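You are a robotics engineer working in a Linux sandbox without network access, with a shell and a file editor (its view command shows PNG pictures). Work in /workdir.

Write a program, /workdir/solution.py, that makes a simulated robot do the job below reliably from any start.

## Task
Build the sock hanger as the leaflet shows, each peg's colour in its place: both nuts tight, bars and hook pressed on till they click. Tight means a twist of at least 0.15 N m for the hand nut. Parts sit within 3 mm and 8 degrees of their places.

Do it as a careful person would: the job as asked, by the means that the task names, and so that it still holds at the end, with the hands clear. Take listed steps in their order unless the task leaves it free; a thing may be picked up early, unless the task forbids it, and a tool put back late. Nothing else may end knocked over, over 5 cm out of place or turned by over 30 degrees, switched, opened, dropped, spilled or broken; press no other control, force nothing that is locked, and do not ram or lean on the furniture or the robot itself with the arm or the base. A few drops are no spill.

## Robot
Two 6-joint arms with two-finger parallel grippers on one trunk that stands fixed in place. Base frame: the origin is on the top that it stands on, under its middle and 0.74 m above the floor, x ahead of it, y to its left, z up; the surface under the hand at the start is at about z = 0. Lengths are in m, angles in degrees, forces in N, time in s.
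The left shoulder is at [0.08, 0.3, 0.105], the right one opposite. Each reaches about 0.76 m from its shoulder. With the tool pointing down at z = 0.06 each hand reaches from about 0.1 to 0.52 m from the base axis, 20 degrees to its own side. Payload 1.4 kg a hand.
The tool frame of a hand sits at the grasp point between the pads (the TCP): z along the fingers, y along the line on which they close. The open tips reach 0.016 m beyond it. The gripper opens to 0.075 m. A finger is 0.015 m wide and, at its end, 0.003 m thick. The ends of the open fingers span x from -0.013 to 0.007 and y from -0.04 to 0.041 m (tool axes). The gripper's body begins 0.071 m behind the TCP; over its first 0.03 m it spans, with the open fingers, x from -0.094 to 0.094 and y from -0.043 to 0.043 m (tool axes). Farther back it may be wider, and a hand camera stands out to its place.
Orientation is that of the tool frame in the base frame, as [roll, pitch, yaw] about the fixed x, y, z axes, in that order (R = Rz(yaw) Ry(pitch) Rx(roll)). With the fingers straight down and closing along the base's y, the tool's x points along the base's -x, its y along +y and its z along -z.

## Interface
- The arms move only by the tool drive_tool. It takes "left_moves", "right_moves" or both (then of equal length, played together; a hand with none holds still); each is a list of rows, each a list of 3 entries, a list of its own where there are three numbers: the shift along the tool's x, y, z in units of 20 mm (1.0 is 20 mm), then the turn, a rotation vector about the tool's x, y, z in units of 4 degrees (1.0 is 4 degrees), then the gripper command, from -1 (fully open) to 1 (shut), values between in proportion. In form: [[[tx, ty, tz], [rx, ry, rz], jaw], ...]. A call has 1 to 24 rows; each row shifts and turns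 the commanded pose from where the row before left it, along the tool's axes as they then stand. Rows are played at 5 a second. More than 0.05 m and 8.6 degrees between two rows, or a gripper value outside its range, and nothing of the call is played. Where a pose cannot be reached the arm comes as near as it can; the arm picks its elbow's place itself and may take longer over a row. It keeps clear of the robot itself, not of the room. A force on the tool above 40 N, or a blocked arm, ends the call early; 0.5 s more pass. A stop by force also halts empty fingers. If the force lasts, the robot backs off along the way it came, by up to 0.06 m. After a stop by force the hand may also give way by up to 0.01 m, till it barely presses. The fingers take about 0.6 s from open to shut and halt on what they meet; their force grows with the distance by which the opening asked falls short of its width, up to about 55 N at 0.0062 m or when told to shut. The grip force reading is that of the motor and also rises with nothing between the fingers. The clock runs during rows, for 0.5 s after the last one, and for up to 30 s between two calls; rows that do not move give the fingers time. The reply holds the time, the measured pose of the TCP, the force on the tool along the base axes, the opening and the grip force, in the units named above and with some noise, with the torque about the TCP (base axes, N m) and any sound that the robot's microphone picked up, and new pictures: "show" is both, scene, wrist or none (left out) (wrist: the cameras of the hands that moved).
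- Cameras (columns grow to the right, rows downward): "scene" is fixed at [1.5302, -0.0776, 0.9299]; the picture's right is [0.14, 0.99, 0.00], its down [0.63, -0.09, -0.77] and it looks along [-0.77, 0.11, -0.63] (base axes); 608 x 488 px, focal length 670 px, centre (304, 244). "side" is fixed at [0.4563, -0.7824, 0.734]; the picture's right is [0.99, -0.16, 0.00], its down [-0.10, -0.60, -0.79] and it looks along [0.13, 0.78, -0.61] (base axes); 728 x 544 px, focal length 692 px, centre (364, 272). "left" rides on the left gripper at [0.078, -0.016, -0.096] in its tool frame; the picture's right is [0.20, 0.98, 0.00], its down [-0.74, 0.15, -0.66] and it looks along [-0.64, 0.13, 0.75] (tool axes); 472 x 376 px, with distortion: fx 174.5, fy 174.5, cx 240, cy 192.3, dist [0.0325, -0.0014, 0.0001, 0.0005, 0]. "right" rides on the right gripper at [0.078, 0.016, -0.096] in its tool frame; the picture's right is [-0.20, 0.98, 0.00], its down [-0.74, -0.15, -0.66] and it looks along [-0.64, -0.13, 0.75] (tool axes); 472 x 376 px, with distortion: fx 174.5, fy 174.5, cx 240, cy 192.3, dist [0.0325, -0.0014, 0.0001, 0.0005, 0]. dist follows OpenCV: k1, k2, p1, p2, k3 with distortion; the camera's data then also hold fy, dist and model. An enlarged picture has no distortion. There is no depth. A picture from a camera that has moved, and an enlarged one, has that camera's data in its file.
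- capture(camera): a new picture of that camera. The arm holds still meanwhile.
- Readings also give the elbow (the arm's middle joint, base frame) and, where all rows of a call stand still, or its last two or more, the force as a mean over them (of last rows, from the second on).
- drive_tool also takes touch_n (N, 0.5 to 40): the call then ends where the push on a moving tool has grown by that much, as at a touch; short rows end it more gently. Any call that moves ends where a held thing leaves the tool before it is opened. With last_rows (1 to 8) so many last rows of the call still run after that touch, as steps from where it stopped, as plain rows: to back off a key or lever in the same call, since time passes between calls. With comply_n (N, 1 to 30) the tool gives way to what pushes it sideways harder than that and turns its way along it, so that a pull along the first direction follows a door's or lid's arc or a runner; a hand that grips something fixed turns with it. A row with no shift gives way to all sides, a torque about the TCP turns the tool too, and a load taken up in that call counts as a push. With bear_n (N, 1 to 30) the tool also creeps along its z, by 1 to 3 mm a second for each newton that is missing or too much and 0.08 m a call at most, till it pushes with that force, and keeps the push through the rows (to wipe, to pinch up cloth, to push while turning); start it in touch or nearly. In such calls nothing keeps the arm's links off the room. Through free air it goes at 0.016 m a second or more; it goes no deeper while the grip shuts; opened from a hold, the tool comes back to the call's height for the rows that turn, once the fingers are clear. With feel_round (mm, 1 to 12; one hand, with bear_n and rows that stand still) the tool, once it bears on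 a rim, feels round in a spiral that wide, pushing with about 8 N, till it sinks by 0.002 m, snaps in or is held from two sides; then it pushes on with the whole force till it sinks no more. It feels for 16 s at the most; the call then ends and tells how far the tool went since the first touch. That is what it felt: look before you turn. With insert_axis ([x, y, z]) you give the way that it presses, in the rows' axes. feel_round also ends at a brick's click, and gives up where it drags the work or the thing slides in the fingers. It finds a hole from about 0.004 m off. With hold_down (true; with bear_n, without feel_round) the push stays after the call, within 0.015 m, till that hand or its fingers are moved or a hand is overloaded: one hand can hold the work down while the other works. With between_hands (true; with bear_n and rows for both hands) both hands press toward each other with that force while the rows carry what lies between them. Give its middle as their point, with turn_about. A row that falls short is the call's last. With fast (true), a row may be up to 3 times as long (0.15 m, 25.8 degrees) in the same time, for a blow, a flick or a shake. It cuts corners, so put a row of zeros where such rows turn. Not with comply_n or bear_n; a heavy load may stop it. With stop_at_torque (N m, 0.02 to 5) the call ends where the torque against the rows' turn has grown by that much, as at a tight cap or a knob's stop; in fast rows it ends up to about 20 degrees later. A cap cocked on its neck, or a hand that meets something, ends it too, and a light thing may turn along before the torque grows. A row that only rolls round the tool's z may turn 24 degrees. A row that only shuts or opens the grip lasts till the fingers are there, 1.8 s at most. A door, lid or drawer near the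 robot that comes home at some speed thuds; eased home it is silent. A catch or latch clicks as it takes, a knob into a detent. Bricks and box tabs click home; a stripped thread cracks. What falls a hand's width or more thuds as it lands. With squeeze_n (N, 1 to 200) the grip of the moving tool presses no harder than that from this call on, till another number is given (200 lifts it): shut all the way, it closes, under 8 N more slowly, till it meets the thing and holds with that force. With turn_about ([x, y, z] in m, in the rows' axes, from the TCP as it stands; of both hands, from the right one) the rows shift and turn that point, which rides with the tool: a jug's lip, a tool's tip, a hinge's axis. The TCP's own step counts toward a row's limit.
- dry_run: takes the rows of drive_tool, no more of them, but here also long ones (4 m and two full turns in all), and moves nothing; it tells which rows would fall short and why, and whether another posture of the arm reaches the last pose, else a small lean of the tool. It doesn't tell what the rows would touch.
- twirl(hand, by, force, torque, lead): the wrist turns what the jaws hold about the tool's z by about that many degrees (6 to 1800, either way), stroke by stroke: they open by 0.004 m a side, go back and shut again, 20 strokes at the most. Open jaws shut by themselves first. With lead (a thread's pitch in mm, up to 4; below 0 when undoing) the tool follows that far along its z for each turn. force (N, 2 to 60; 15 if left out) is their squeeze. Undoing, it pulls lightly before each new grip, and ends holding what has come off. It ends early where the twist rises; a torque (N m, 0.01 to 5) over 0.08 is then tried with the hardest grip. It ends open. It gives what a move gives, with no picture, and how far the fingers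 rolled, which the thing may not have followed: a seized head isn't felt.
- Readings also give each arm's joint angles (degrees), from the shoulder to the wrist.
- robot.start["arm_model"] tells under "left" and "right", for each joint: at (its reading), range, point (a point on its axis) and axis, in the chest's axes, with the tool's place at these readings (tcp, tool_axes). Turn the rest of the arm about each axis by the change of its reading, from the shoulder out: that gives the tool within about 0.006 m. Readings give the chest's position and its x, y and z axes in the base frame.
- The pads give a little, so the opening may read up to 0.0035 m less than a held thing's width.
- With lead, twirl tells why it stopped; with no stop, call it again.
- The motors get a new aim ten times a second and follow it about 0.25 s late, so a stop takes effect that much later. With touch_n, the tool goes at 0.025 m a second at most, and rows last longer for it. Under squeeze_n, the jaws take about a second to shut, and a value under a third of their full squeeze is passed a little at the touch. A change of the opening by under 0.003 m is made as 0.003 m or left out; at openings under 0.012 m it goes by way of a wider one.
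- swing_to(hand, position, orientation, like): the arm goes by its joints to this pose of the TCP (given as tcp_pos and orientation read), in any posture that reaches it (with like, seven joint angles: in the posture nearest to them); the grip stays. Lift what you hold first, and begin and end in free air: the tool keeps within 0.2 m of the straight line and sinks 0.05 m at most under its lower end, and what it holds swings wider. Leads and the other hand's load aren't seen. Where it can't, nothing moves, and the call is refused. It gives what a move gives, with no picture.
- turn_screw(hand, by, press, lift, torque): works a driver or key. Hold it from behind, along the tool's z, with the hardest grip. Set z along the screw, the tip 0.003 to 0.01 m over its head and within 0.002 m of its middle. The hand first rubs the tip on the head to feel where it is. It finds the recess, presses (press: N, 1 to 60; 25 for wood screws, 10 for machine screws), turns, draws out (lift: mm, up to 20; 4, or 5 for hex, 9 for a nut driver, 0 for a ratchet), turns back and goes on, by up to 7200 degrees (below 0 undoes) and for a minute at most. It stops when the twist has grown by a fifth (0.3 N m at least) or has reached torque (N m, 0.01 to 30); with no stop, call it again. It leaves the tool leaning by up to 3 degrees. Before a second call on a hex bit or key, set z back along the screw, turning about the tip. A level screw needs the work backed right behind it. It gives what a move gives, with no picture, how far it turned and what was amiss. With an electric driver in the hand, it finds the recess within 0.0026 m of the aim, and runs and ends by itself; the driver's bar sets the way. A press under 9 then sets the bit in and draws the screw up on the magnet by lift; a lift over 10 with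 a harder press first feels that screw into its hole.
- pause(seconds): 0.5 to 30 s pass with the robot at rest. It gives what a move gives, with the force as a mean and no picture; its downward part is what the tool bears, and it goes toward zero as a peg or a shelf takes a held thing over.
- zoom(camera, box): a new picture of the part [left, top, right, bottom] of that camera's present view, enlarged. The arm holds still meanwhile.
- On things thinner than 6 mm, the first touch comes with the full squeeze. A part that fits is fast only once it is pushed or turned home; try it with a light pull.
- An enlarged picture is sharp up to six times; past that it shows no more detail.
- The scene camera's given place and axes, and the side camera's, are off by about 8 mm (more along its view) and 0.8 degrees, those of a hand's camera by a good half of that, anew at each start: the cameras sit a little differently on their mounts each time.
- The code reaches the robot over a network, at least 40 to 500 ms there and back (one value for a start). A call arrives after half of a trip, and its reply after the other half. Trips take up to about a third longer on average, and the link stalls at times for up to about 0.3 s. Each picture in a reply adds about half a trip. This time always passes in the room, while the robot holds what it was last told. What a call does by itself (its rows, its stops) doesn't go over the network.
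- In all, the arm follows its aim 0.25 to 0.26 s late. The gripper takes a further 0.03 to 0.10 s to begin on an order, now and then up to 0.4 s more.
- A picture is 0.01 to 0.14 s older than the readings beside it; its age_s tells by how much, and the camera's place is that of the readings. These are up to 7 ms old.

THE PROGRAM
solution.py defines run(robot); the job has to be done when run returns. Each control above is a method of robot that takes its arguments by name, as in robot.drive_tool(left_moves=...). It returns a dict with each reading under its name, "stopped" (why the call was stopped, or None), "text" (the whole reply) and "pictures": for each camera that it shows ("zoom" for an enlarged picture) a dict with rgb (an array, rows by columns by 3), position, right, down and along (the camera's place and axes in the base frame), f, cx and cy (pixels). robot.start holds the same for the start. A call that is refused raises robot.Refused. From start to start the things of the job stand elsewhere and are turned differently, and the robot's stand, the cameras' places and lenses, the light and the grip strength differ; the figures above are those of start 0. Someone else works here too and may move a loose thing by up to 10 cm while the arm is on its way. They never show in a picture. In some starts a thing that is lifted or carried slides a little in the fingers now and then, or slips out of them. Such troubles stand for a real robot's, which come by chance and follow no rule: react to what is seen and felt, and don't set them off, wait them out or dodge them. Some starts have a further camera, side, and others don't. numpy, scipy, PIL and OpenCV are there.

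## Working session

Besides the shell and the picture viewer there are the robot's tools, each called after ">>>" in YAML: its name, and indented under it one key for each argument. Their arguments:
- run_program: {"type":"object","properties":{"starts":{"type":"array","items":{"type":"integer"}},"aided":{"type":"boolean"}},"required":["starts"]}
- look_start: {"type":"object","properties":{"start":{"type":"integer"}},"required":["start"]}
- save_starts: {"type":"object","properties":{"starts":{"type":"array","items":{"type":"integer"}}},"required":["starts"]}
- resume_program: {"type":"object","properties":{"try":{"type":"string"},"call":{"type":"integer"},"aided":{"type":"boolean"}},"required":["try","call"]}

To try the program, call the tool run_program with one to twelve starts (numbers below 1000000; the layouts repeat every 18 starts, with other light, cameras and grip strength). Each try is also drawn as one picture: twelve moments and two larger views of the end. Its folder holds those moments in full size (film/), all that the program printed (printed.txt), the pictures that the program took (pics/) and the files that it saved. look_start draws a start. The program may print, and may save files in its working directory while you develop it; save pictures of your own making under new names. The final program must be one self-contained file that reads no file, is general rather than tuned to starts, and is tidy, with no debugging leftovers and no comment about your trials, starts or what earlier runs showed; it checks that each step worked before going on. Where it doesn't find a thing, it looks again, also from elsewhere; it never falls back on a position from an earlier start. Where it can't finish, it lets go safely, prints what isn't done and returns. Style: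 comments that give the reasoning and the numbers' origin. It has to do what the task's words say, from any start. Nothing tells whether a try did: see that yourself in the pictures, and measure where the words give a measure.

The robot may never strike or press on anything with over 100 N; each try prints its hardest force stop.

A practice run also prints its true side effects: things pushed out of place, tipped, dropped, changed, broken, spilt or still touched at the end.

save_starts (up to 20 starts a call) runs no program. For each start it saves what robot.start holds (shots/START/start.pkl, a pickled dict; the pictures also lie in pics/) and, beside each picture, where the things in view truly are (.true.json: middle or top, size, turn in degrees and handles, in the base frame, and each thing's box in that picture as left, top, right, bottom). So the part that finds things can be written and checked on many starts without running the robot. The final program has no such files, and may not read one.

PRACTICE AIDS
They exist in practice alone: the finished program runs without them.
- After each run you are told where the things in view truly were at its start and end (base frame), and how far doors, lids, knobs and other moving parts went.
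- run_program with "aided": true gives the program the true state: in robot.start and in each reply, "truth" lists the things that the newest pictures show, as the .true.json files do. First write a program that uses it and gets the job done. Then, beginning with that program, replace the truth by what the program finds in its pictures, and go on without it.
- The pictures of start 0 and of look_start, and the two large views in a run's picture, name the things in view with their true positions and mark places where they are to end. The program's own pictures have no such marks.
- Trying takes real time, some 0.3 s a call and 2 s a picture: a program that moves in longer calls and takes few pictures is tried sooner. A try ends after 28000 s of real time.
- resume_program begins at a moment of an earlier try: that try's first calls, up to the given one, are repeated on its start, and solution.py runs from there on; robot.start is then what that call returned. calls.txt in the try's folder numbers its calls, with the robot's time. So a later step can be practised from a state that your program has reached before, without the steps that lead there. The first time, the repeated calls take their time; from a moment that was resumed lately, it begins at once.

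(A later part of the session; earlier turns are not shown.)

```bash
cd /workdir; cat src/30_vision.py
```

```text
# ---------------------------------------------------------------- fitting shapes to pictures

class Frame:
    """A pose that is known only so well (cov), perhaps riding on another frame."""

    def __init__(self, T, cov=None, parent=None, shape=None, name=''):
        self.T, self.cov, self.parent, self.shape, self.name = T, cov, parent, shape, name

    def world(self):
        return self.T if self.parent is None else self.parent.world() @ self.T

    def chain(self):
        return [self] + (self.parent.chain() if self.parent else [])


ROOM = Frame(np.eye(4))


def colour_features(rgb):
    """Log brightness and two chroma values; shading changes only the first."""
    rgb = np.asarray(rgb, np.float32) + 14  # the offset keeps the grain of dark areas small
    total = rgb.sum(-1)
    return np.stack([0.5 * np.log(total), 2.2 * (rgb[..., 0] - rgb[..., 2]) / total,
                     1.3 * (2 * rgb[..., 1] - rgb[..., 0] - rgb[..., 2]) / total], -1)


PAINT_FEATURES = colour_features(list(PAINT.values()))


def camera_pose(picture):
    axes = np.array([picture['right'], picture['down'], picture['along']], float).T
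    return pose(Rotation.from_matrix(axes).as_matrix(), picture['position'])


class View:
    """A picture without distortion, and the frame of the camera that took it."""

    def __init__(self, picture, eye):
        self.rgb, self.eye = np.asarray(picture['rgb']), eye
        self.f, self.centre = picture['f'], np.array([picture['cx'], picture['cy']]) - 0.5
        self.size = np.array(self.rgb.shape[1::-1])
        self.blurred, self.shades = {}, []

    def features(self, blur):
        if blur not in self.blurred:
            self.blurred[blur] = colour_features(cv2.GaussianBlur(self.rgb.astype(np.float32), (0, 0), blur))
        return self.blurred[blur]

    def pixels(self, points):
        local = apply(inv(self.eye.world()), points)
        return self.centre + self.f * local[..., :2] / np.maximum(local[..., 2:], 1e-3)

    def rays(self, pixels):
        flat = (np.asarray(pixels, float) - self.centre) / self.f
        return unit(np.concatenate([flat, np.ones_like(flat[..., :1])], -1)) @ self.eye.world()[:3, :3].T

    def shows(self, body):
        """Whether the ball round a body reaches into the picture."""
        x, y, z = apply(inv(self.eye.world()) @ body.world(), body.shape.middle)
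        low, high = -self.centre / self.f, (self.size - self.centre) / self.f
        inside = np.r_[(x, y) - low * z, high * z - (x, y)] / np.hypot(1, np.r_[low, high])
        return min(inside.min(), z) > -body.shape.radius

    def on_level(self, pixels, height):
        rays, origin = self.rays(pixels), self.eye.world()[:3, 3]
        return origin + rays * (height - origin[2]) / rays[..., 2:]


def first_hits(bodies, origin, rays, own=None, skip=None):
    distance, paint = np.full(len(rays), np.inf), np.full(len(rays), -1)
    for body in bodies:
        T = body.world()
        start = (origin - T[:3, 3]) @ T[:3, :3]
        to_middle = T[:3, :3] @ (body.shape.middle - start)
        beside = to_middle @ to_middle - np.maximum(rays @ to_middle, 0) ** 2
        near = np.nonzero(beside < body.shape.radius ** 2)[0]
        if len(near):
            d, p = body.shape.cast(start, rays[near] @ T[:3, :3], skip[near] if body is own else None)
            paint[near], distance[near] = np.where(d < distance[near], p, paint[near]), np.minimum(d, distance[near])
    return distance, paint


class Outline:
    """Points along those edges of a body that a view should show, with the colour step
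    that is to be expected across each."""

    def __init__(self, view, body, scene, spacing):
        self.view, self.body = view, body
        shape, to_body = body.shape, inv(body.world()) @ view.eye.world()
        eye, to_cam = to_body[:3, 3], inv(to_body)
        sight = (shape.a + shape.b) / 2 - eye
        front1, front2 = np.sum(shape.n1 * sight, 1) < 0, np.sum(shape.n2 * sight, 1) < 0
        edges = np.nonzero(shape.drawn & ((front1 != front2) | (front1 & shape.sharp)))[0]
        a, b = apply(to_cam, shape.a[edges]), apply(to_cam, shape.b[edges])

        # Cut the edges to the field of view, then space the points evenly in the picture.
        low, high = (4 - view.centre) / view.f, (view.size - 5 - view.centre) / view.f
        walls = np.array([[1, 0, -low[0]], [-1, 0, high[0]], [0, 1, -low[1]], [0, -1, high[1]], [0, 0, 1]]).T
        room_a, room_b = (p @ walls - [0, 0, 0, 0, 0.015] for p in (a, b))
        cut = room_a / np.where(room_a == room_b, 1e-12, room_a - room_b)
        t0, t1 = np.where(room_a < 0, cut, 0).max(1), np.where(room_b < 0, cut, 1).min(1)
        keep = (t0 < t1) & ~((room_a < 0) & (room_b < 0)).any(1)
        edges, a, b, t0, t1 = edges[keep], a[keep], b[keep], t0[keep], t1[keep]
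        a, b = a + t0[:, None] * (b - a), a + t1[:, None] * (b - a)
        length = view.f * np.linalg.norm(a[:, :2] / a[:, 2:] - b[:, :2] / b[:, 2:], axis=1)
        count = np.floor(length / spacing + (edges * 0.618) % 1).astype(int)
        which = np.repeat(np.arange(len(edges)), count)
        s = (np.arange(len(which)) - np.repeat(np.cumsum(count) - count, count) + 0.5) / count[which]
        s = s * a[which, 2] / (s * a[which, 2] + (1 - s) * b[which, 2])
        edge, t = edges[which], t0[which] + s * (t1 - t0)[which]

        # A rounded edge shows where the line of sight grazes it; a crease shows at its crest.
        run = shape.b[edge] - shape.a[edge]
        core = shape.a[edge] + t[:, None] * run
        crest = unit(shape.n1[edge] + shape.n2[edge])
        out = unit(np.cross(run, core - eye))
        out *= np.where(np.sum(out * crest, 1) < 0, -1, 1)[:, None]
        rim = (front1 != front2)[edge]
        bulge = np.where(rim[:, None], out, crest)
        local = core + shape.r[edge, None] * bulge
        sight = (local - eye) @ body.world()[:3, :3].T
        distance = np.linalg.norm(sight, axis=1)
        behind, paint = first_hits(scene, view.eye.world()[:3, 3], unit(sight), body, shape.owner[edge])
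        own = shape.paints[shape.owner[edge]]
        slack = 0.8 * MM + 1.5 * shape.r[edge]
        seen = (behind > distance - slack) & ~((behind < distance + slack) & (paint == own))

        # Shading can reverse a small step in brightness, but hardly a large one, nor one in hue.
        step = np.where((rim & (paint >= 0))[:, None], PAINT_FEATURES[paint] - PAINT_FEATURES[own], 0)
        step[:, 1:] = np.where((rim & (paint < 0))[:, None], -PAINT_FEATURES[own, 1:], step[:, 1:])
        hued = np.linalg.norm(step[:, 1:], axis=1) > 0.3
        step[:, 0] *= np.where(hued, 0.2, np.abs(step[:, 0]) > 0.3)
        step[~hued, 1:] = 0
        self.step = unit(step)[seen]
        self.plain = (rim & (paint != own))[seen]
        self.local, self.edge, self.t, self.bulge = local[seen], edge[seen], t[seen], bulge[seen]
        normal = (out @ to_cam[:3, :3].T)[seen]
        self.normal = unit(normal[:, :2])
        self.start = view.pixels(apply(body.world(), self.local))

    def offsets(self):
        """How far each point lies outside the place where it was drawn (pixels)."""
        return np.sum((self.view.pixels(apply(self.body.world(), self.local)) - self.start) * self.normal, 1)

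    def gradient(self):
        """The change of the offsets as the points move along the base axes."""
        eye = self.view.eye.world()
        cam = apply(inv(eye) @ self.body.world(), self.local)
        rate = np.c_[self.normal, -np.sum(self.normal * cam[:, :2], 1) / cam[:, 2]] * self.view.f / cam[:, 2:]
        return rate @ eye[:3, :3].T

    def jacobian(self, free):
        points, rate = apply(self.body.world(), self.local), self.gradient()
        out = np.zeros((len(points), 6 * len(free)))
        for i, frame in enumerate(free):
            sign = (frame in self.body.chain()) - (frame in self.view.eye.chain())
            if sign:
                T = frame.world()
                out[:, 6 * i:6 * i + 6] = sign * np.c_[rate @ T[:3, :3], np.cross(points - T[:3, 3], rate) @ T[:3, :3]]
        return out

    def profile(self, steps, pitch, blur):
        """How much the picture looks like each point's edge, at `steps` places to either side."""
        along = np.arange(-steps - 1, steps + 2) * pitch
        total = 0
        for aside in (-1.5, 0.0, 1.5):
            at = (self.start + aside * pitch * self.normal[:, ::-1] * (1, -1))[:, None] + along[:, None] * self.normal[:, None]
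            total = total + cv2.remap(self.view.features(blur), at.astype(np.float32), None, cv2.INTER_LINEAR,
                                      borderMode=cv2.BORDER_REPLICATE)
        slope = (total[:, 2:] - total[:, :-2]) * (blur + 0.7) / (6 * pitch)
        size = np.linalg.norm(slope, axis=2)
        agree = np.einsum('nsk,nk->ns', slope, self.step)
        known = self.step.any(1)[:, None]
        return np.where(known, np.clip(agree, 0, None) * 0.6 + 0.4 * size * (agree > 0), 0.6 * size)


def edge_score(strength):
    return strength / (strength + 0.04)  # a slope of 0.04 is a faint edge, some four times the grain


def edge_peaks(strength, pitch, most=4):
    """Places (pixels) and strengths of the best few edges in each profile."""
    mid, before, after = strength[:, 1:-1], strength[:, :-2], strength[:, 2:]
    peak = np.where((mid > before) & (mid >= after) & (mid > 0.012), mid, 0)
    best = np.argsort(-peak, 1)[:, :most]
    mid, before, after, peak = (np.take_along_axis(v, best, 1) for v in (mid, before, after, peak))
    fine = 0.5 * (before - after) / np.minimum(before - 2 * mid + after, -1e-9)
    return (best + 1 - strength.shape[1] // 2 + np.clip(fine, -0.5, 0.5)) * pitch, peak


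class Fit:
    """Moves the free frames, within their uncertainty, till the bodies' edges lie on edges
    in the views. `scene` is all that can hide them or lie behind them."""

    NOISE = 1.2  # pixels; more than an edge's scatter, since neighbouring points err alike

    def __init__(self, views, bodies, scene, free):
        self.views, self.bodies, self.scene, self.free = views, bodies, scene, free
        self.priors = [frame.T.copy() for frame in free]
        self.prior_cov = np.zeros((6 * len(free),) * 2)
        for i, frame in enumerate(free):
            self.prior_cov[6 * i:6 * i + 6, 6 * i:6 * i + 6] = frame.cov
        self.prior_info = np.linalg.inv(self.prior_cov)
        self.cov, self.outlines, self.matched = self.prior_cov, [], {}
        self.random = np.random.default_rng(0)

    def draw(self, spacing):
        drawn = []
        for view in self.views:
            scene = [body for body in self.scene + view.shades if view.shows(body)]
            drawn += [Outline(view, body, scene, spacing) for body in self.bodies if body in scene]
        self.outlines = [o for o in drawn if len(o.local)]
        return bool(self.outlines)

    def strayed(self):
        return np.concatenate([pose_step(prior, frame.T) for prior, frame in zip(self.priors, self.free)])

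    def move(self, step):
        for i, frame in enumerate(self.free):
            frame.T = step_pose(frame.T, step[6 * i:6 * i + 6])

    def jacobian(self):
        return np.concatenate([o.jacobian(self.free) for o in self.outlines])

    def search(self, scale):
        """Tries many poses at random and closes in on the best; this gets past wrong edges
        that would trap the refinement. Returns how widely it looked (pixels)."""
        if not self.draw(9):
            return 0.0
        J, cov = self.jacobian(), self.prior_cov * scale ** 2
        width = float(np.clip(3 * np.percentile(np.sqrt(np.sum(J @ cov * J, 1)), 80), 4, 90))
        pitch = max(1.0, width / 24)
        steps = int(width / pitch) + 2
        strength = np.concatenate([o.profile(steps, pitch, round(max(1.0, 0.7 * pitch), 1)) for o in self.outlines])
        some = self.random.permutation(len(J))[:500]
        J, score = (J[some] / pitch).astype(np.float32), edge_score(strength[some]).astype(np.float32)
        score -= score.mean(1, keepdims=True)
        score[:, [0, -1]] = 0
        mean, strayed, rows = np.zeros(len(cov)), self.strayed(), np.arange(len(J)) * score.shape[1]
        for soften in (3.0, 2.2, 1.6, 1.2, 0.9, 0.6, 0.4):
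            soft = cv2.GaussianBlur(score, (2 * int(3 * soften) + 3, 1), soften).ravel()
            trials = mean + self.random.standard_normal((1200, len(cov))) @ np.linalg.cholesky(cov).T
            at = np.clip(trials.astype(np.float32) @ J.T + steps + 0.5, 0, 2 * steps).astype(np.int32)
            far = np.sum((trials + strayed) @ self.prior_info * (trials + strayed), 1)
            best = trials[np.argsort(0.1 * far - soft[at + rows].sum(1))[:40]]
            mean, cov = best[:15].mean(0), 1.2 * np.cov(best.T) + 0.08 * cov
        self.move(mean)
        return width

    def refine(self, widths):
        """Least squares on the nearest likely edges, with an ever narrower idea of near."""
        if not self.draw(6):
            return
        steps = int(2.5 * widths[0]) + 2
        place, strength = edge_peaks(np.concatenate([o.profile(steps, 1.0, 0.9) for o in self.outlines]), 1.0)
        merit = edge_score(strength) * np.sqrt(strength / np.maximum(strength[:, :1], 1e-9))
        rows = np.arange(len(place))
        for width in widths:
            J = self.jacobian()
            miss = place - np.concatenate([o.offsets() for o in self.outlines])[:, None]
            likely = merit * np.exp(-0.5 * (miss / width) ** 2)
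            pick = likely.argmax(1)
            miss, weight = miss[rows, pick], likely[rows, pick] / self.NOISE ** 2
            self.cov = np.linalg.inv(J.T * weight @ J + self.prior_info)
            self.move(self.cov @ (J.T @ (weight * miss) - self.prior_info @ self.strayed()))
        self.miss, self.weight = miss, weight
        found = np.split((np.abs(miss) < 1.5) & (strength[rows, pick] > 0.02),
                         np.cumsum([len(o.local) for o in self.outlines])[:-1])
        self.matched = {(o.view, o.body): hit[o.plain] for o, hit in zip(self.outlines, found)}

    def solve(self, search=True):
        scale = 1.0
        while search and self.search(scale) > 14 and scale > 0.05:
            scale *= 0.35
        self.refine((4, 3, 2.5, 2))
        self.refine((2, 1.5, 1.2, 1, 1))
        return self

    def support(self, body=None, view=None):
        """Which share of the expected outline was found, and how many points that is of."""
        hits = [hit for (v, b), hit in self.matched.items() if body in (None, b) and view in (None, v)]
        hits = np.concatenate(hits) if hits else np.zeros(0)
        return (float(hits.mean()) if len(hits) else 0.0), len(hits)

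    def shows(self, body, least=0.4):
        """Whether enough of a body's outline was found; the fewer its points, the less they tell against it."""
        support, count = self.support(body)
        return support > least - 1 / math.sqrt(count + 1)

    def cov_of(self, frame):
        i = 6 * self.free.index(frame)
        return self.cov[i:i + 6, i:i + 6]

    def undo(self):
        for frame, prior in zip(self.free, self.priors):
            frame.T = prior.copy()
```

```bash
cd /workdir; cat src/40_kinematics.py src/50_things.py
```

```text
# ---------------------------------------------------------------- kinematics

# Link lengths (m), worked out from the joint axes in arm_model.
SHOULDER, UPPER_ARM, FOREARM, WRIST = 0.02, 0.264, 0.25224, 0.0739
FOREARM_BEND = 13.76 * DEG
TCP_FROM_WRIST = np.array([0.044, 0.0, 0.1664])


def turns(axis, angles):
    """Rotation matrices about x, y or z (0, 1, 2) for an array of angles."""
    out = np.zeros(np.shape(angles) + (3, 3))
    i, j = (axis + 1) % 3, (axis + 2) % 3
    out[..., axis, axis] = 1
    out[..., i, i] = out[..., j, j] = np.cos(angles)
    out[..., j, i], out[..., i, j] = np.sin(angles), -np.sin(angles)
    return out


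def poses(rot, pos):
    rot, pos = np.asarray(rot), np.asarray(pos, float)
    out = np.zeros(np.broadcast_shapes(rot.shape[:-2], pos.shape[:-1]) + (4, 4))
    out[..., :3, :3], out[..., :3, 3], out[..., 3, 3] = rot, pos, 1
    return out


def pointing(heading, tilt, roll=0.0):
    """Tool axes for fingers that lean out of the vertical by `tilt`, toward `heading`."""
    return turns(2, heading) @ turns(1, np.pi - np.asarray(tilt)) @ turns(2, roll)


class Kinematics:
    """Joint vectors hold the six real joints (radians): swing, shoulder, elbow, wrist pitch,
    wrist yaw and roll, signed alike for both arms. All methods take batches."""

    REAL = [0, 1, 3, 4, 5, 6]
    ZERO = np.array([0, 0, 0, 0, 90, 0])

    def __init__(self, model, chest):
        mirror = np.sign(model['axis'][0][2])
        self.signs = np.array([mirror, 1, 1, 1, mirror, mirror])
        self.base = np.add(chest, [*model['point'][0][:2], model['point'][1][2]]).round(3)
        self.low, self.high = np.sort([self.from_reading(side) for side in np.transpose(model['range'])], 0)

    def from_reading(self, angles):
        return (np.asarray(angles, float)[self.REAL] - self.ZERO) * self.signs * DEG

    def to_reading(self, q):
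        return np.insert(q / DEG * self.signs + self.ZERO, 2, 0.0).tolist()

    def chain(self, q):
        """The tool's pose, a point on each joint's axis, and each axis."""
        q = np.moveaxis(np.asarray(q, float), -1, 0)
        swing = turns(2, q[0])
        links = [swing @ turns(1, a) for a in (q[1], q[1] + q[2] - FOREARM_BEND, q[1] + q[2] + q[3])]
        points = [self.base + 0 * swing[..., 0], self.base + SHOULDER * swing[..., 0]]
        for link, length in zip(links, (UPPER_ARM, FOREARM, WRIST)):
            points.append(points[-1] + length * link[..., 2])
        rot = links[2] @ turns(0, q[4]) @ turns(2, q[5])
        axes = [swing[..., 2]] + 3 * [swing[..., 1]] + [links[2][..., 0], rot[..., 2]]
        return poses(rot, points[-1] + rot @ TCP_FROM_WRIST), np.stack(points + points[-1:], -2), np.stack(axes, -2)

    def tool(self, q):
        return self.chain(q)[0]

    def jacobian(self, q, point=None):
        """Shift of a point on the tool (the TCP if left out) and turn, per radian of each joint."""
        T, points, axes = self.chain(q)
        return np.r_[np.cross(axes, (T[:3, 3] if point is None else point) - points).T, axes.T]

    def joints(self, T):
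        """The elbow-up posture for a tool pose; NaN where the arm is too short."""
        rot = T[..., :3, :3]
        wrist = T[..., :3, 3] - rot @ TCP_FROM_WRIST - self.base
        swing = np.arctan2(wrist[..., 1], wrist[..., 0])
        rot = turns(2, -swing) @ rot
        pitch = np.arctan2(rot[..., 0, 2], rot[..., 2, 2]) % (2 * math.pi)
        yaw, roll = -np.arcsin(np.clip(rot[..., 1, 2], -1, 1)), np.arctan2(rot[..., 1, 0], rot[..., 1, 1])
        out = np.hypot(wrist[..., 0], wrist[..., 1]) - SHOULDER - WRIST * np.sin(pitch)
        up = wrist[..., 2] - WRIST * np.cos(pitch)
        cosine = (out ** 2 + up ** 2 - UPPER_ARM ** 2 - FOREARM ** 2) / (2 * UPPER_ARM * FOREARM)
        bend = np.arccos(np.where(np.abs(cosine) < 1, cosine, np.nan))
        shoulder = np.arctan2(out, up) - np.arctan2(FOREARM * np.sin(bend), UPPER_ARM + FOREARM * np.cos(bend))
        elbow = bend + FOREARM_BEND
        return np.stack([swing, shoulder, elbow, pitch - shoulder - elbow, yaw, roll], -1)

    def margin(self, q):
        """How far the nearest joint is from its stop, a straight elbow counted as one (radians)."""
        room = np.minimum(np.minimum(q - self.low, self.high - q).min(-1), q[..., 2] - FOREARM_BEND - 12 * DEG)
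        return np.nan_to_num(room, nan=-1.0)


# ---------------------------------------------------------------- the things and the hand

# All sizes are in mm, measured on enlarged pictures. In the frames of the tray (the mat with
# its wooden holders) and of the spine, x runs along the spine, from the racks to the rails.
SPINE_TOP, MAT_TOP, RACK_TOP, RAIL_TOP = 88, 8, 76, 20
TENONS, STUD, SPINE_EYE, BAR_EYE, BEAM = (80, 135), 38, 170.1, 81.8, 14
TENON_HEIGHT, STUD_HEIGHT, PLATE, COLUMN_TOP, POST_TOP = 10, 24, 7, 46, 59
PEG_LENGTH, PEG_HEAD, NUT_HEIGHT = 58, 15, 22
RACK_ROWS, RACK_PITCH = (-228, -272), 46
COLOURS = ('blue', 'yellow', 'red')  # the pegs go by these names


def eye(x, y, z, wall, paint):
    return [box(x, (y[0], y[0] + wall), z, paint, 0.7), box(x, (y[1] - wall, y[1]), z, paint, 0.7),
            box((x[0], x[0] + wall), y, z, paint, 0.7), box((x[1] - wall, x[1]), y, z, paint, 0.7)]


def hole(x, z, radius):
    return rod((x, 0, z - 0.1), (x, 0, z + 0.02), radius, 'hole', lines='outline')


def tray_shape():
    solids = [box(about(0, 740), about(0, 255), (-3, MAT_TOP), 'mat', 3.5),
              box((-600, 470), (-450, 190), (-5, 0), 'table', lines='none')]
    for side in (-1, 1):
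        block = about(side * 107.5, 16.2)
        solids += [box(block, about(0, 40.2), (MAT_TOP, SPINE_TOP - BEAM), 'wood', 0.5),
                   box(block, (10.35, 20.1), (71, 84), 'wood', 0.5), box(block, (-20.1, -10.35), (71, 84), 'wood', 0.5),
                   box((211.7, 358), about(side * 45, 10.6), (MAT_TOP, RAIL_TOP), 'wood', 0.5)]
        solids += [box(about(x, 20), (side * 118, side * 109.8), (MAT_TOP, 74), 'wood', 0.5) for x in RACK_ROWS]
    return Shape(solids + [box(about(x, 20.2), about(0, 236), (68, RACK_TOP), 'wood', 0.5) for x in RACK_ROWS])


def spine_shape():
    solids = [box(about(0, 323), about(0, 20.6), (-BEAM, 0), 'white', 1.9)]
    for side in (-1, 1):
        solids += eye(about(side * SPINE_EYE, 19.4), about(0, 25.4), (-BEAM, 0), 3.7, 'white')
        x = side * STUD
        solids += [rod((x, 0, 0), (x, 0, 22.2), 2.9, 'brass'), rod((x, 0, 22.2), (x, 0, STUD_HEIGHT), 2.9, 'brass', 2)]
        for x in side * np.array(TENONS):
            solids += [box(about(x, 8), about(0, 8), (-1, 8), 'white', lines='outline'),
                       taper(about(x, 8), about(0, 8), 8, about(x, 6.3), about(0, 6.3), TENON_HEIGHT, 'white')]
    return Shape(solids)


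def bar_shape():
    solids = [box(about(0, 12.9), about(0, 140), (0, BEAM), 'teal', 1.6),
              box(about(0, 17), about(0, 16.3), (0, BEAM), 'teal', 0.7)]
    for side in (-1, 1):
        solids += eye(about(0, 19.7), about(side * BAR_EYE, 25.7), (0, BEAM), 4, 'teal')
    return Shape(solids)


def peg_shape(paint):
    widths = [(17.3, 0), (17.3, 16.7), (11.4, 34.8), (13.15, 42.2), (7.65, PEG_LENGTH)]
    return Shape([box(about(0, 13.7), about(0, 23.6), (0, PEG_HEAD), paint, 1.8)] +
                 [taper(about(0, 10.3), about(0, w0), -z0, about(0, 10.3), about(0, w1), -z1, paint)
                  for (w0, z0), (w1, z1) in zip(widths, widths[1:])])


def nut_shape():
    return Shape([rod((0, 0, 0), (0, 0, 7), 7.1, 'steel'), rod((0, 0, 7), (0, 0, 21), 11, 'orange', sides=24),
                  rod((0, 0, 21), (0, 0, NUT_HEIGHT), 11, 'orange', 10.2, sides=24), hole(0, NUT_HEIGHT, 3)])


def post_shape():
    return Shape([box(about(0, 100), about(0, 22.2), (0, PLATE), 'grey', 0.5),
                  rod((0, 0, PLATE), (0, 0, COLUMN_TOP), 7.5, 'grey'), rod((0, 0, COLUMN_TOP), (0, 0, 57.5), 5, 'grey'),
                  rod((0, 0, 57.5), (0, 0, POST_TOP), 5, 'grey', 4.1), hole(-STUD, PLATE, 3.4), hole(STUD, PLATE, 3.4)])


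def hook_shape():
    bend = [(19.2 * math.cos(a), 0, 58.4 + 19.2 * math.sin(a)) for a in np.linspace(239.5, -21, 11) * DEG]
    wire = [(0, 0, 20.5), (0, 0, 33.2)] + bend
    return Shape([rod((0, 0, 0), (0, 0, 20.5), 11, 'white')] +
                 [rod(a, b, 4, 'white', sides=12, lines='outline') for a, b in zip(wire, wire[1:])])


# The leaflet's frame lies under the middle of its front edge, with y to the reader.
LEAFLET_WIDTH, LEAFLET_SLOPE, LEAFLET_DEPTH, BOARD = 423, 301, 191, 3
LEAFLET_BOARD = pose(rot_x(30 * DEG), (0, 0, 4 * MM))


def leaflet_shape():
    board = box(about(0, LEAFLET_WIDTH), (-BOARD, 0), (0, LEAFLET_SLOPE), 'paper')
    return Shape([Solid(*np.split(apply(LEAFLET_BOARD, board.corners), 2), 'paper', lines='outline'),
                  box(about(0, 420), (-LEAFLET_DEPTH, -3), (0, 4), 'paper', lines='outline'),
                  *(taper(about(x, 3), (-182, -4), 4, about(x, 3), about(-117, 3), 196, 'paper', 'none') for x in (-130, 130))])


SHAPES = {'tray': tray_shape(), 'spine': spine_shape(), 'bar': bar_shape(), 'nut': nut_shape(),
          'post': post_shape(), 'hook': hook_shape(), 'leaflet': leaflet_shape(),
          **{paint: peg_shape(paint) for paint in COLOURS}}
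SKINS = {name: shape.skin(0.03 if name == 'leaflet' else 0.008) for name, shape in SHAPES.items() if name != 'tray'}

# Sections of a finger along the tool's z: z, both ends in x, inner and outer face from the pad.
FINGER = [(13, -5.2, 6, 0.1, 2.1), (11, -7.3, 6.4, 0.2, 2.4), (-3, -19.8, 6.4, 0.4, 4.6),
          (-17, -32.5, 6.6, 1.2, 7.7), (-31, -44.5, 6.5, 2, 13.9), (-45, -61.6, 7, 3.3, 19.6),
          (-58, -95, 5, 4, 28), (-69, -95, 5, 4, 28)]
TIP, FULL_OPENING = 16, 75 * MM  # the tips touch things a little beyond where they are seen to end


def finger_shape(side):
    rings = [np.array(oblong((x0, x1), (side * y0, side * y1), z)) * MM for z, x0, x1, y0, y1 in FINGER]
    return Shape([Solid(a, b, 'black', lines='outline' if b[0, 2] > -50 * MM else 'none')
                  for a, b in zip(rings, rings[1:])])


def palm_shape(mount):
    """The gripper's body, and the camera on its stalk: a 20 mm cube just behind the lens."""
    cube = box(about(0, 21), about(0, 21), about(-15.5, 21), 'black').corners
    return Shape([box((-95, 7), about(0, 90), (-88, -67), 'black', lines='none'),
                  rod((-44, 0, -88), (-44, 0, -195), 28.2, 'black', lines='outline'),
                  rod((-20, 0, -116), apply(mount, cube.mean(0)) / MM, 6, 'clear', sides=4, lines='none'),
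                  Solid(*np.split(apply(mount, cube), 2), 'clear', lines='none')])


FINGER_SHAPES = {side: finger_shape(side) for side in (-1, 1)}
FINGER_SKINS = {side: np.r_[FINGER_SHAPES[side].skin(11 * MM),
                            np.array([(x, side * y, TIP) for x in (-5, 6) for y in (0, 3)]) * MM] for side in (-1, 1)}

# The arm's three links and its foot as round bars, and the post between the arms.
LINK_RADIUS = 0.046
LINK_SHAPES = [Shape([rod((0, 0, -30), (0, 0, length / MM + 30), LINK_RADIUS / MM, 'white', sides=8, lines='none')])
               for length in (UPPER_ARM, FOREARM, WRIST)]
FOOT_SHAPE = Shape([rod((0, 0, -105), (0, 0, 0), 42, 'black', sides=8, lines='none'),
                    box(about(0, 70.6), about(0, 200), (-105, -103), 'black', lines='outline'),
                    box(about(0, 76), about(0, 204), (-105, -35), 'clear', lines='none')])
TRUNK_SHAPE = Shape([rod((0, 0, z0), (0, 0, z1), r0, 'black', r1, sides=12, lines='none')
                     for z0, z1, r0, r1 in ((0, 50, 51, 51), (50, 115, 46, 27), (115, 900, 22, 22))])
```

```bash
cd /workdir; cat src/60_arm.py src/70_cell.py
```

```text
# ---------------------------------------------------------------- the arms

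class Trouble(Exception):
    """A step did not work out."""


class Camera:
    def __init__(self, name, picture, frame):
        self.name, self.frame = name, frame
        self.f, self.centre = picture['f'], np.array([picture['cx'], picture['cy']])
        self.size = np.array(np.shape(picture['rgb'])[1::-1])

    def box_round(self, points):
        """The part of the picture that holds these points, in the picture's own shape."""
        local = apply(inv(self.frame.world()), points)
        pixels = np.clip(self.centre + self.f * local[:, :2] / np.maximum(local[:, 2:], 0.01), 0, self.size)
        half = self.size / 2 * np.clip(np.max(np.ptp(pixels, axis=0) / self.size), 1 / 6, 1)
        middle = np.clip((pixels.min(0) + pixels.max(0)) / 2, half, self.size - half)
        return [int(round(v)) for v in (*(middle - half), *(middle + half))]


class Arm:
    """Joint vectors come in three kinds: as aimed (`aim`), as read (`q`), and as they truly are.
    Friction parts the first two; offsets, sag and play part the last two."""

    STIFFNESS = np.array([80, 80, 80, 10, 10, 10])  # N m a radian, from pressing on the mat
    MASSES = np.array([1.3, 0.85, 0.8, 0.8])  # kg, rough: the three links and the hand
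    BAND = np.array([0.23, 0.85, 0.45, 0.48, 0.38, 0.3]) * DEG  # how far a joint trails its aim
    SCATTER = np.array([0.1, 0.13, 0.4, 0.38, 0.1, 0.1]) * DEG  # how much that differs from move to move
    BASE, OFFSET, SAG, SLACK, PLAY = (slice(i, i + 6) for i in range(0, 30, 6))
    SLACK_SIZE = np.array([0.135, 0.01, 0.01, 0.01, 0.06, 0.05]) * DEG  # weight takes it up in the middle joints
    PLAY_SIZE = np.array([0.1, 0.15, 0.2, 0.3, 0.25, 0.25]) * DEG

    def __init__(self, robot, side):
        start, self.robot, self.side = robot.start, robot, side
        self.kin = Kinematics(start['arm_model'][side], start['chest position'])
        if side == 'right':
            self.kin.low[0] = -48 * DEG  # any farther, the hand is past the table's edge, among things that aren't mapped
        self.errors, self.slack = np.zeros(30), np.zeros(6)
        self.errors[self.SLACK] = self.SLACK_SIZE
        self.errors[self.SAG] = np.array([0, 0.1, 0.15, 0.6, 0.6, 0.6]) * DEG
        self.cov = np.diag(np.r_[np.array([8, 8, 3]) * MM, np.array([0.3, 0.3, 1]) * DEG,
                                 np.array([0.5, 1, 1, 1.8, 1.8, 1.8]) * DEG,
                                 np.array([0.01, 0.1, 0.15, 0.8, 0.8, 0.8]) * DEG, 0.5 * self.SLACK_SIZE, self.PLAY_SIZE] ** 2)
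        self.lag = np.c_[np.zeros(6), self.BAND]
        self.lag_cov = np.array([np.diag([0.3 * band, 0.25 * band]) ** 2 for band in self.BAND])

        self.hand = Frame(self.tool_reading(start), name=side)
        self.told_mount = inv(self.hand.T) @ camera_pose(start['pictures'][side])
        self.camera = Camera(side, start['pictures'][side], Frame(self.told_mount.copy(), spread(5, 0.5), self.hand))
        self.palm = Frame(np.eye(4), None, self.hand, palm_shape(self.told_mount), 'palm')
        self.palm_skin = self.palm.shape.skin(16 * MM)
        self.fingers = [Frame(np.eye(4), None, self.hand, FINGER_SHAPES[s], 'finger') for s in (-1, 1)]
        self.links = [Frame(np.eye(4), shape=shape, name='link') for shape in LINK_SHAPES]
        self.foot = Frame(shift(*self.kin.base), shape=FOOT_SHAPE, name='foot')
        self.q = self.kin.joints(self.hand.T)
        self.aim, self.jaw, self.load, self.held = None, -1.0, None, 0.0
        self.bear()
        self.read(start)

    def bodies(self):
        return [self.palm] + self.fingers + self.links

    # --- where the hand truly is

    def bear(self, force=(0, 0, 0), point=(0, 0, 0)):
        """From now on the joints are aimed so as to stand a force (base axes) at a point of the tool."""
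        self.outer = np.array(force, float), np.array(point, float)

    def outer_torques(self, q):
        force, point = self.outer
        return force @ self.kin.jacobian(q, apply(self.kin.tool(q), point))[:3]

    def torques(self, q):
        T, points, axes = self.kin.chain(q)
        centres = np.r_[(points[1:4] + points[2:5]) / 2, [apply(T, (-0.035, 0, -0.1))]]
        weights = np.einsum('jk,jmk->jm', axes, np.cross(centres - points[:, None], -9.81 * UP)) * self.MASSES
        return np.sum(weights * (np.arange(4) >= np.array([0, 0, 1, 2, 3, 3])[:, None]), 1) + self.outer_torques(q)

    def bend(self, q, way=0):
        """True joints less read ones. In its gear's slack a joint lags the way that it last went."""
        return (self.errors[self.OFFSET] + self.errors[self.PLAY] + self.errors[self.SAG] * self.torques(q)
                - self.errors[self.SLACK] * np.where(way, way, self.slack))

    def base(self):
        return step_pose(shift(*self.kin.base), self.errors[self.BASE]) @ shift(*-self.kin.base)

    def joints(self, tools=None):
        """True joints for true tool poses (the present one if left out)."""
        return self.kin.joints(inv(self.base()) @ (self.hand.T if tools is None else tools))

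    def reading_for(self, true, way=0):
        return true - self.bend(true - self.bend(self.q), way)

    def error_rates(self):
        """How the hand moves, along its own axes, with each of the errors."""
        true = self.q + self.bend(self.q)
        T, J = self.kin.tool(true), self.kin.jacobian(true)
        base = np.eye(6)
        base[:3, 3:] = np.cross(np.eye(3), T[:3, 3] - self.kin.base).T
        return np.kron(np.eye(2), T[:3, :3].T) @ np.c_[base, J, J * self.torques(self.q), -J * self.slack, J]

    def set_joints(self, q):
        # The play in the joints is drawn anew over some 20 degrees of motion, and a little at any move.
        kept = 0.97 * math.exp(-np.abs(q - self.q).max() / (20 * DEG)) if np.abs(q - self.q).max() > 0.1 * DEG else 1
        scale = np.ones(30)
        scale[self.PLAY] = kept
        self.errors, self.cov = self.errors * scale, self.cov * np.outer(scale, scale)
        self.cov[self.PLAY, self.PLAY] += np.diag(self.PLAY_SIZE ** 2) * (1 - kept ** 2)
        self.slack = np.clip(self.slack + (q - self.q) / self.SLACK_SIZE, -1, 1)
        self.q = q
        self.place()

    def place(self):
        T, points, axes = self.kin.chain(self.q + self.bend(self.q))
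        H = self.error_rates()
        self.hand.T, self.hand.cov = self.base() @ T, H @ self.cov @ H.T + spread(0.05, 0.02)
        for link, a, b in zip(self.links, points[1:], points[2:]):
            link.T = self.base() @ pose(np.c_[np.cross(axes[1], unit(b - a)), axes[1], unit(b - a)], a)

    def learn_place(self, before, cov):
        """Takes a fitted pose of the hand (it was thought at `before`) into the errors."""
        gain = self.cov @ self.error_rates().T @ np.linalg.inv(self.hand.cov)
        fitted = self.hand.T
        self.cov = self.cov - gain @ (self.hand.cov - cov) @ gain.T
        self.errors = self.errors + gain @ pose_step(before, fitted)
        self.place()
        self.errors[self.PLAY] += np.nan_to_num(self.joints(fitted) - self.joints())
        self.place()

    def tool_reading(self, reply):
        angles = Rotation.from_euler('xyz', reply[self.side + '_orientation'], degrees=True)
        return pose(angles.as_matrix(), reply[self.side + '_tcp_pos'])

    def read(self, reply):
        # The tool's pose is told ten times finer than the joint angles are.
        q = self.kin.joints(self.tool_reading(reply))
        told = self.kin.from_reading(reply[self.side + '_joint angles'])
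        self.set_joints(q if np.all(np.abs(q - told) < 0.5 * DEG) else told)
        self.width, self.force = reply[self.side + '_grip_width'], np.array(reply[self.side + '_wrist_force'])
        self.torque = np.array(reply[self.side + '_wrist_torque'])
        for finger, side in zip(self.fingers, (-1, 1)):
            finger.T = shift(y=side * self.width / 2)

    # --- the arm as an obstacle

    def skin(self, opening):
        return np.concatenate([self.palm_skin] + [FINGER_SKINS[s] + (0, s * opening / 2, 0) for s in (-1, 1)])

    def layout(self, joints):
        """Tool poses, and points along the links, for a batch of true joints."""
        tools, points, _ = self.kin.chain(joints)
        parts = np.linspace(0, 1, 6)[:, None, None, None]
        along = points[:, 1:4] + parts * (points[:, 2:5] - points[:, 1:4])
        return self.base() @ tools, apply(self.base(), np.moveaxis(along, 0, 1).reshape(len(tools), -1, 3))

    # --- moving

    def aim_for(self, q, way=0):
        """The aim that brings the readings to q, for joints that come moving this way (-1, 0 or 1)."""
        return q + self.lag[:, 0] + way * self.lag[:, 1] - self.outer_torques(q) / self.STIFFNESS

    def learn_lag(self, before, way):
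        """Each joint that was sent one way shows how far it trails: bias + way * band."""
        drift = min(1.0, 0.003 + np.abs(self.q - before).max() / (60 * DEG))
        for j in range(6):
            cov = self.lag_cov[j] = self.lag_cov[j] + drift * np.diag([0.2, 0.1]) ** 2 * self.BAND[j] ** 2
            if way[j] and self.aim is not None:
                h = np.array([1, way[j]])
                gain = cov @ h / (h @ cov @ h + self.SCATTER[j] ** 2)
                miss = self.aim[j] - self.aim_for(self.q, way)[j]
                self.lag[j] += gain * np.clip(miss, -3 * self.SCATTER[j], 3 * self.SCATTER[j])
                self.lag_cov[j] = cov - np.outer(gain, h @ cov)
        self.lag = np.clip(self.lag, np.outer(self.BAND, (-2, 0.4)), np.outer(self.BAND, (2, 2.2)))

    def swing(self, aim):
        """Sets the joints' aim outright, whatever it was before."""
        T = self.kin.tool(aim)
        try:
            reply = self.robot.swing_to(hand=self.side, position=T[:3, 3].tolist(), like=self.kin.to_reading(aim),
                                        orientation=Rotation.from_matrix(T[:3, :3]).as_euler('xyz', degrees=True).tolist())
        except self.robot.Refused as refusal:
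            raise Trouble(f'the {self.side} arm would not move ({refusal})')
        self.aim = aim
        return self.took(reply)

    def took(self, reply):
        self.read(reply)
        if reply['stopped'] or any(key.startswith(self.side + ' hand out of reach') for key in reply):
            self.aim = None  # the robot has changed the aim, and doesn't tell to what
        if self.load is not None and ('left the tool' in str(reply['stopped']) or self.width < min(2 * MM, self.held - MM)):
            part, self.load = self.load, None
            part.T, part.parent = part.world(), ROOM
            self.bear()
            raise Trouble(f'the {part.name} slipped from the fingers')
        return reply

    def nudge(self, T, free=True):
        """One step to a tool pose, each joint aimed past its mark by what friction holds back.
        A joint that is right already is aimed at its place, where friction keeps it."""
        true = self.joints(T)
        if self.kin.margin(true) < -6 * DEG:
            raise Trouble(f'out of the {self.side} arm\'s reach')
        before, step = self.q, self.reading_for(true) - self.q
        way = np.sign(step) * (np.abs(step) > 0.3 * self.SCATTER)
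        reply = self.swing(self.aim_for(self.reading_for(true, way), way))
        self.learn_lag(before, way * free)
        return reply

    def settle(self, T, within=1.5 * MM, tries=6):
        """Nudges till the TCP is this close to a pose along each axis; every step scatters a little."""
        for _ in range(tries):
            turn = np.linalg.norm(pose_step(self.hand.T, T)[3:])
            if np.all(np.abs(T[:3, 3] - self.hand.T[:3, 3]) < within) and turn < 1.5 * DEG:
                break
            self.nudge(T)

    def play(self, aims, **options):
        """Plays joint aims as rows; an aim that is the present one holds still."""
        if self.aim is None:
            self.swing(self.aim_for(self.q))
        aims = list(aims)
        while True:
            tools = self.kin.tool(np.array([self.aim] + aims))
            steps = [np.round(pose_step(a, b), 9) for a, b in zip(tools, tools[1:])]
            long = [np.linalg.norm(s[:3]) > 0.049 or np.linalg.norm(s[3:]) > 8.5 * DEG for s in steps]
            if not any(long):
                break
            i = long.index(True)
            aims.insert(i, (([self.aim] + aims)[i] + aims[i]) / 2)
        rows = [[(s[:3] / 0.02).tolist(), (s[3:] / (4 * DEG)).tolist(), float(self.jaw)] for s in steps]
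        for first in range(0, len(rows), 24):
            reply = self.robot.drive_tool(**{self.side + '_moves': rows[first:first + 24]}, **options)
            self.aim = aims[:first + 24][-1]
            self.took(reply)
            if self.aim is None:
                break
        return reply

    def follow(self, path, pace=1.0, free=True, **options):
        """Goes along a dense path of true joints, easing in and out."""
        tools = self.kin.tool(path)
        steps = np.array([pose_step(a, b) for a, b in zip(tools, tools[1:])])
        cost = np.maximum(np.linalg.norm(steps[:, :3], axis=1) / 0.038, np.linalg.norm(steps[:, 3:], axis=1) / (6.5 * DEG))
        done = np.r_[0, np.cumsum(np.maximum(cost, np.abs(np.diff(path, axis=0)).max(1) / (9 * DEG)) + 1e-9)] / pace
        count = 2
        while True:
            speed = np.minimum(1, np.minimum(0.45 * np.arange(1, count + 1), 0.3 * np.arange(count, 0, -1)))
            if speed.sum() >= done[-1]:
                break
            count += 1
        marks = np.cumsum(speed) / speed.sum() * done[-1]
        before, way, aims = self.q, np.zeros(6), []
        stuck = before
        for true in np.transpose([np.interp(marks, done, column) for column in path.T]):
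            want = self.reading_for(true)
            way = np.where(np.abs(want - stuck) > 0.15 * DEG, np.sign(want - stuck), way)
            stuck = np.where(np.abs(want - stuck) > 0.15 * DEG, want, stuck)
            aims.append(np.clip(self.aim_for(self.reading_for(true, way), way), self.kin.low, self.kin.high))
        reply = self.play(aims, **options)
        self.slack = np.where(way, way, self.slack)
        self.place()
        self.learn_lag(before, way * free)
        return reply

    def line(self, A, B):
        """True joints along the straight way between two tool poses."""
        step = pose_step(A, B)
        count = int(max(np.linalg.norm(step[:3]) / 0.012, np.linalg.norm(step[3:]) / (3 * DEG))) + 2
        return self.joints(np.array([step_pose(A, part * step) for part in np.linspace(0, 1, count)]))

    def slide(self, T, pace=0.6, **options):
        path = self.line(self.hand.T, T)
        if self.kin.margin(path).min() < -6 * DEG:
            raise Trouble(f'out of the {self.side} arm\'s reach')
        return self.follow(path, pace, **options)

    def set_jaws(self, opening, squeeze=None):
        self.jaw = float(np.clip(1 - 2 * opening / FULL_OPENING, -1, 1))
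        if self.aim is None:
            self.swing(self.aim_for(self.q))
        return self.play([self.aim], **({'squeeze_n': squeeze} if squeeze else {}))


# ---------------------------------------------------------------- the workplace

def cube(middle, half):
    return np.asarray(middle) + np.array(list(np.ndindex(2, 2, 2))) * 2 * np.asarray(half) - half


def spaced(path, step):
    """The same path of joints in even steps."""
    done = np.r_[0, np.cumsum(np.linalg.norm(np.diff(path, axis=0) * (1, 1, 1, 0.6, 0.6, 0.4), axis=1) + 1e-9)]
    marks = np.linspace(0, done[-1], int(done[-1] / step) + 3)
    return np.transpose([np.interp(marks, done, column) for column in path.T])


def relaxed(path, faults):
    """Bends a path, like a taut string, away from where it has faults (Gauss-Newton)."""
    for turn in range(26):
        path = spaced(path, max(5 - 0.17 * turn, 2.2 - 0.02 * turn) * DEG)
        trials = path[1:-1, None] + 0.002 * np.eye(7, 6, -1)
        miss = faults(trials.reshape(-1, 6)).reshape(len(trials), 7, -1) + 4 * MM
        if turn > 15 and miss.max() < 2.5 * MM:
            break
        weight = (miss[:, :1] > 0) / np.sqrt(1 + np.sum(miss[:, :1] > 0, 2, keepdims=True))
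        rates = (miss[:, 1:] - miss[:, :1]) / 0.002 * weight
        bend = np.diff(np.eye(len(path)), 2, axis=0)
        tension = 0.002 * np.kron(bend.T @ bend + 0.01 * np.eye(len(path)), np.eye(6))[6:-6, 6:-6]
        pull = (rates @ (miss[:, :1] * weight).transpose(0, 2, 1)).ravel() + 0.002 * (bend.T @ bend @ path)[1:-1].ravel()
        step = np.linalg.solve(block_diag(*(rates @ rates.transpose(0, 2, 1))) + tension + 0.001 * np.eye(len(pull)), pull)
        path[1:-1] -= np.clip(step, -5 * DEG, 5 * DEG).reshape(-1, 6)
    return path


class Cell:
    """All that is known of the workplace, with the means to look at it and to move in it."""

    HOME = {'left': np.array([-6, -25, 75, 76, 0, 0]) * DEG, 'right': np.array([-40, -25, 75, 76, 0, 0]) * DEG}

    def __init__(self, robot):
        self.robot, pictures = robot, robot.start['pictures']
        self.arms = [Arm(robot, side) for side in ('left', 'right')]
        self.fixed = [Camera(name, pictures[name], Frame(camera_pose(pictures[name]), spread((8, 8, 14), 0.8)))
                      for name in ('scene', 'side') if name in pictures]
        self.stand = [Frame(np.eye(4), shape=TRUNK_SHAPE, name='trunk')] + [arm.foot for arm in self.arms]
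        self.things, self.fast, self.random = [], set(), np.random.default_rng(0)

    def add(self, name, T, parent=ROOM):
        self.things.append(Frame(T, None, parent, SHAPES[name], name))
        return self.things[-1]

    def other(self, arm):
        return self.arms[arm is self.arms[0]]

    def scene(self):
        return self.things + self.stand + [body for arm in self.arms for body in arm.bodies()]

    # --- looking

    def snap(self, camera, points=None):
        """An enlarged picture of the region that holds these points (the whole view if left out)."""
        box = [0, 0, *map(int, camera.size)] if points is None else camera.box_round(points)
        picture = self.robot.zoom(camera=camera.name, box=box)['pictures']['zoom']
        for arm in self.arms:
            if arm.camera is camera:
                q = arm.kin.joints(camera_pose(picture) @ inv(arm.told_mount))
                arm.set_joints(q if np.all(np.abs(q - arm.q) < 2 * DEG) else arm.q)
        return View(picture, camera.frame)

    def fit(self, views, free, bodies, search=True):
        """Fits the `free` frames to the views, and with them the cameras and hands concerned."""
        eyes = [view.eye for view in views]
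        arms = [arm for arm in self.arms if any(arm.hand in frame.chain() for frame in eyes + bodies)]
        fixed = [camera.frame for camera in self.fixed if camera.frame in eyes]
        before = [arm.hand.T for arm in arms]
        fit = Fit(views, bodies, self.scene(), [arm.hand for arm in arms] + fixed + free).solve(search)
        fit.keep = lambda: self.keep(fit, arms, before, fixed)
        return fit

    def keep(self, fit, arms, before, fixed):
        # Small faults in the shapes don't average out, so no fit is trusted beyond these floors.
        for arm, T in zip(arms, before):
            cov = fit.cov_of(arm.hand) + spread(0.25, 0.1)
            arm.learn_place(T, np.linalg.inv(np.linalg.inv(cov) + 0.02 * np.linalg.inv(arm.hand.cov)))
        for frame in fixed:
            frame.cov = fit.cov_of(frame) + spread((0.3, 0.3, 1), 0.02)

    def find_mount(self, arm):
        """The fingers, open and nearly shut, show where the camera truly sits on the hand."""
        for opening in (FULL_OPENING, 0.02):
            arm.set_jaws(opening)
            tips = np.concatenate([apply(finger.world(), cube((-0.02, 0, -0.012), (0.032, 0.014, 0.034))) for finger in arm.fingers])
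            fit = Fit([self.snap(arm.camera, tips)], arm.fingers, self.scene(), [arm.camera.frame]).solve()
            if fit.support()[0] < 0.4:
                fit.undo()
                return False
            arm.camera.frame.cov = fit.cov + spread(0.4, 0.1)
        return True

    # --- moving

    def gaps(self, arm, joints, opening, ignore=(), load=None, reach=0.03):
        """The gap from each point of an arm and its load to all else, for a batch of true joints."""
        tools, links = arm.layout(joints)
        skin = arm.skin(opening)
        if load is not None:
            skin = np.r_[skin, apply(load.T, SKINS[load.name])]
        points = skin @ tools[:, :3, :3].transpose(0, 2, 1) + tools[:, None, :3, 3]
        shoulder, upper = links[:, :1], unit(links[:, 3:4] - links[:, :1])
        along = np.clip(np.sum((points - shoulder) * upper, 2, keepdims=True), 0, UPPER_ARM)
        own = np.linalg.norm(points - shoulder - along * upper, axis=2) - LINK_RADIUS - 8 * MM
        of_skin = np.minimum(np.minimum(points[..., 2], own), reach)
        of_links = np.full(links.shape[:2], reach + LINK_RADIUS)
        low, high = points.min(1), points.max(1)
        for body in self.scene():
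            if body in ignore or body is arm.load or body in arm.bodies():
                continue
            T = body.world()
            corners = apply(T, cube(body.shape.middle, (body.shape.high - body.shape.low) / 2))
            near = np.nonzero(np.all((high > corners.min(0) - reach) & (low < corners.max(0) + reach), 1))[0]
            if len(near):
                of_skin[near] = np.minimum(of_skin[near], body.shape.gap(apply(inv(T), points[near]), reach))
            if body is not arm.foot and corners[:, 2].max() > 0.135:
                of_links = np.minimum(of_links, body.shape.gap(apply(inv(T), links), reach + LINK_RADIUS))
        if load is not None and load.shape.radius > 0.15:
            T = tools @ load.T
            of_links = np.minimum(of_links, load.shape.gap((links - T[:, None, :3, 3]) @ T[:, :3, :3], reach + LINK_RADIUS))
        return np.c_[of_skin, of_links - LINK_RADIUS]

    def route(self, arm, goal, opening, room, lean=math.pi):
        """A path of true joints that keeps `room` from things (near its ends, what these have)
        and leans the hand by no more than `lean`."""
        start = arm.joints()
        ends = np.array([start, goal])
        had, tips = self.gaps(arm, ends, opening, load=arm.load, reach=room), arm.kin.tool(ends)
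        play = min(4 * DEG, *arm.kin.margin(ends))

        def faults(joints):
            """By how much each demand is missed, in metres or, for angles, as an arc of 0.2 m."""
            tools = arm.kin.tool(joints)
            away = np.linalg.norm(tools[:, None, :3, 3] - tips[:, :3, 3], axis=2)
            need = np.minimum(room, (had.min(1) - 4 * MM + 0.12 * away).min(1))
            leaning = np.arccos(np.clip((tools[:, :3, :3] @ tips[0, 2, :3])[:, 2], -1, 1))
            return np.c_[need[:, None] - self.gaps(arm, joints, opening, load=arm.load, reach=room + 6 * MM),
                         0.2 * (leaning - lean), 0.2 * (play - 2 * DEG - arm.kin.margin(joints))]

        # Drawing the shoulder back raises the hand from any posture.
        arches = [np.array([start, start - back, goal - back, goal]) for back in np.outer((0, 6, 12, 22), np.eye(6)[1] * DEG)]
        for k, arch in enumerate(arches + arches[::-1]):
            path = spaced(arch if k < len(arches) else relaxed(arch, faults), 1.5 * DEG)
            if all(faults(path[i::5]).max() < max(MM, (k - 3) * 0.13 * had.min()) for i in range(min(5, len(path)))):
                return path
        raise Trouble(f'no free way for the {arm.side} arm')

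    def travel(self, arm, T, opening=None, pace=1.0, room=0.018, lean=math.pi):
        goal = arm.joints(T) if np.ndim(T) == 2 else T
        if arm.kin.margin(goal) < -3 * DEG:
            raise Trouble(f'out of the {arm.side} arm\'s reach')
        path = self.route(arm, goal, max(arm.width, opening or 0), room, lean)
        if opening is not None:
            arm.jaw = 1 - 2 * opening / FULL_OPENING
        reply = arm.follow(path, pace)
        if reply['stopped']:
            raise Trouble(f'the {arm.side} arm was stopped: {reply["stopped"]}')

    def rest(self, arm):
        if np.abs(arm.joints() - self.HOME[arm.side]).max() > 3 * DEG:
            self.travel(arm, self.HOME[arm.side])
```

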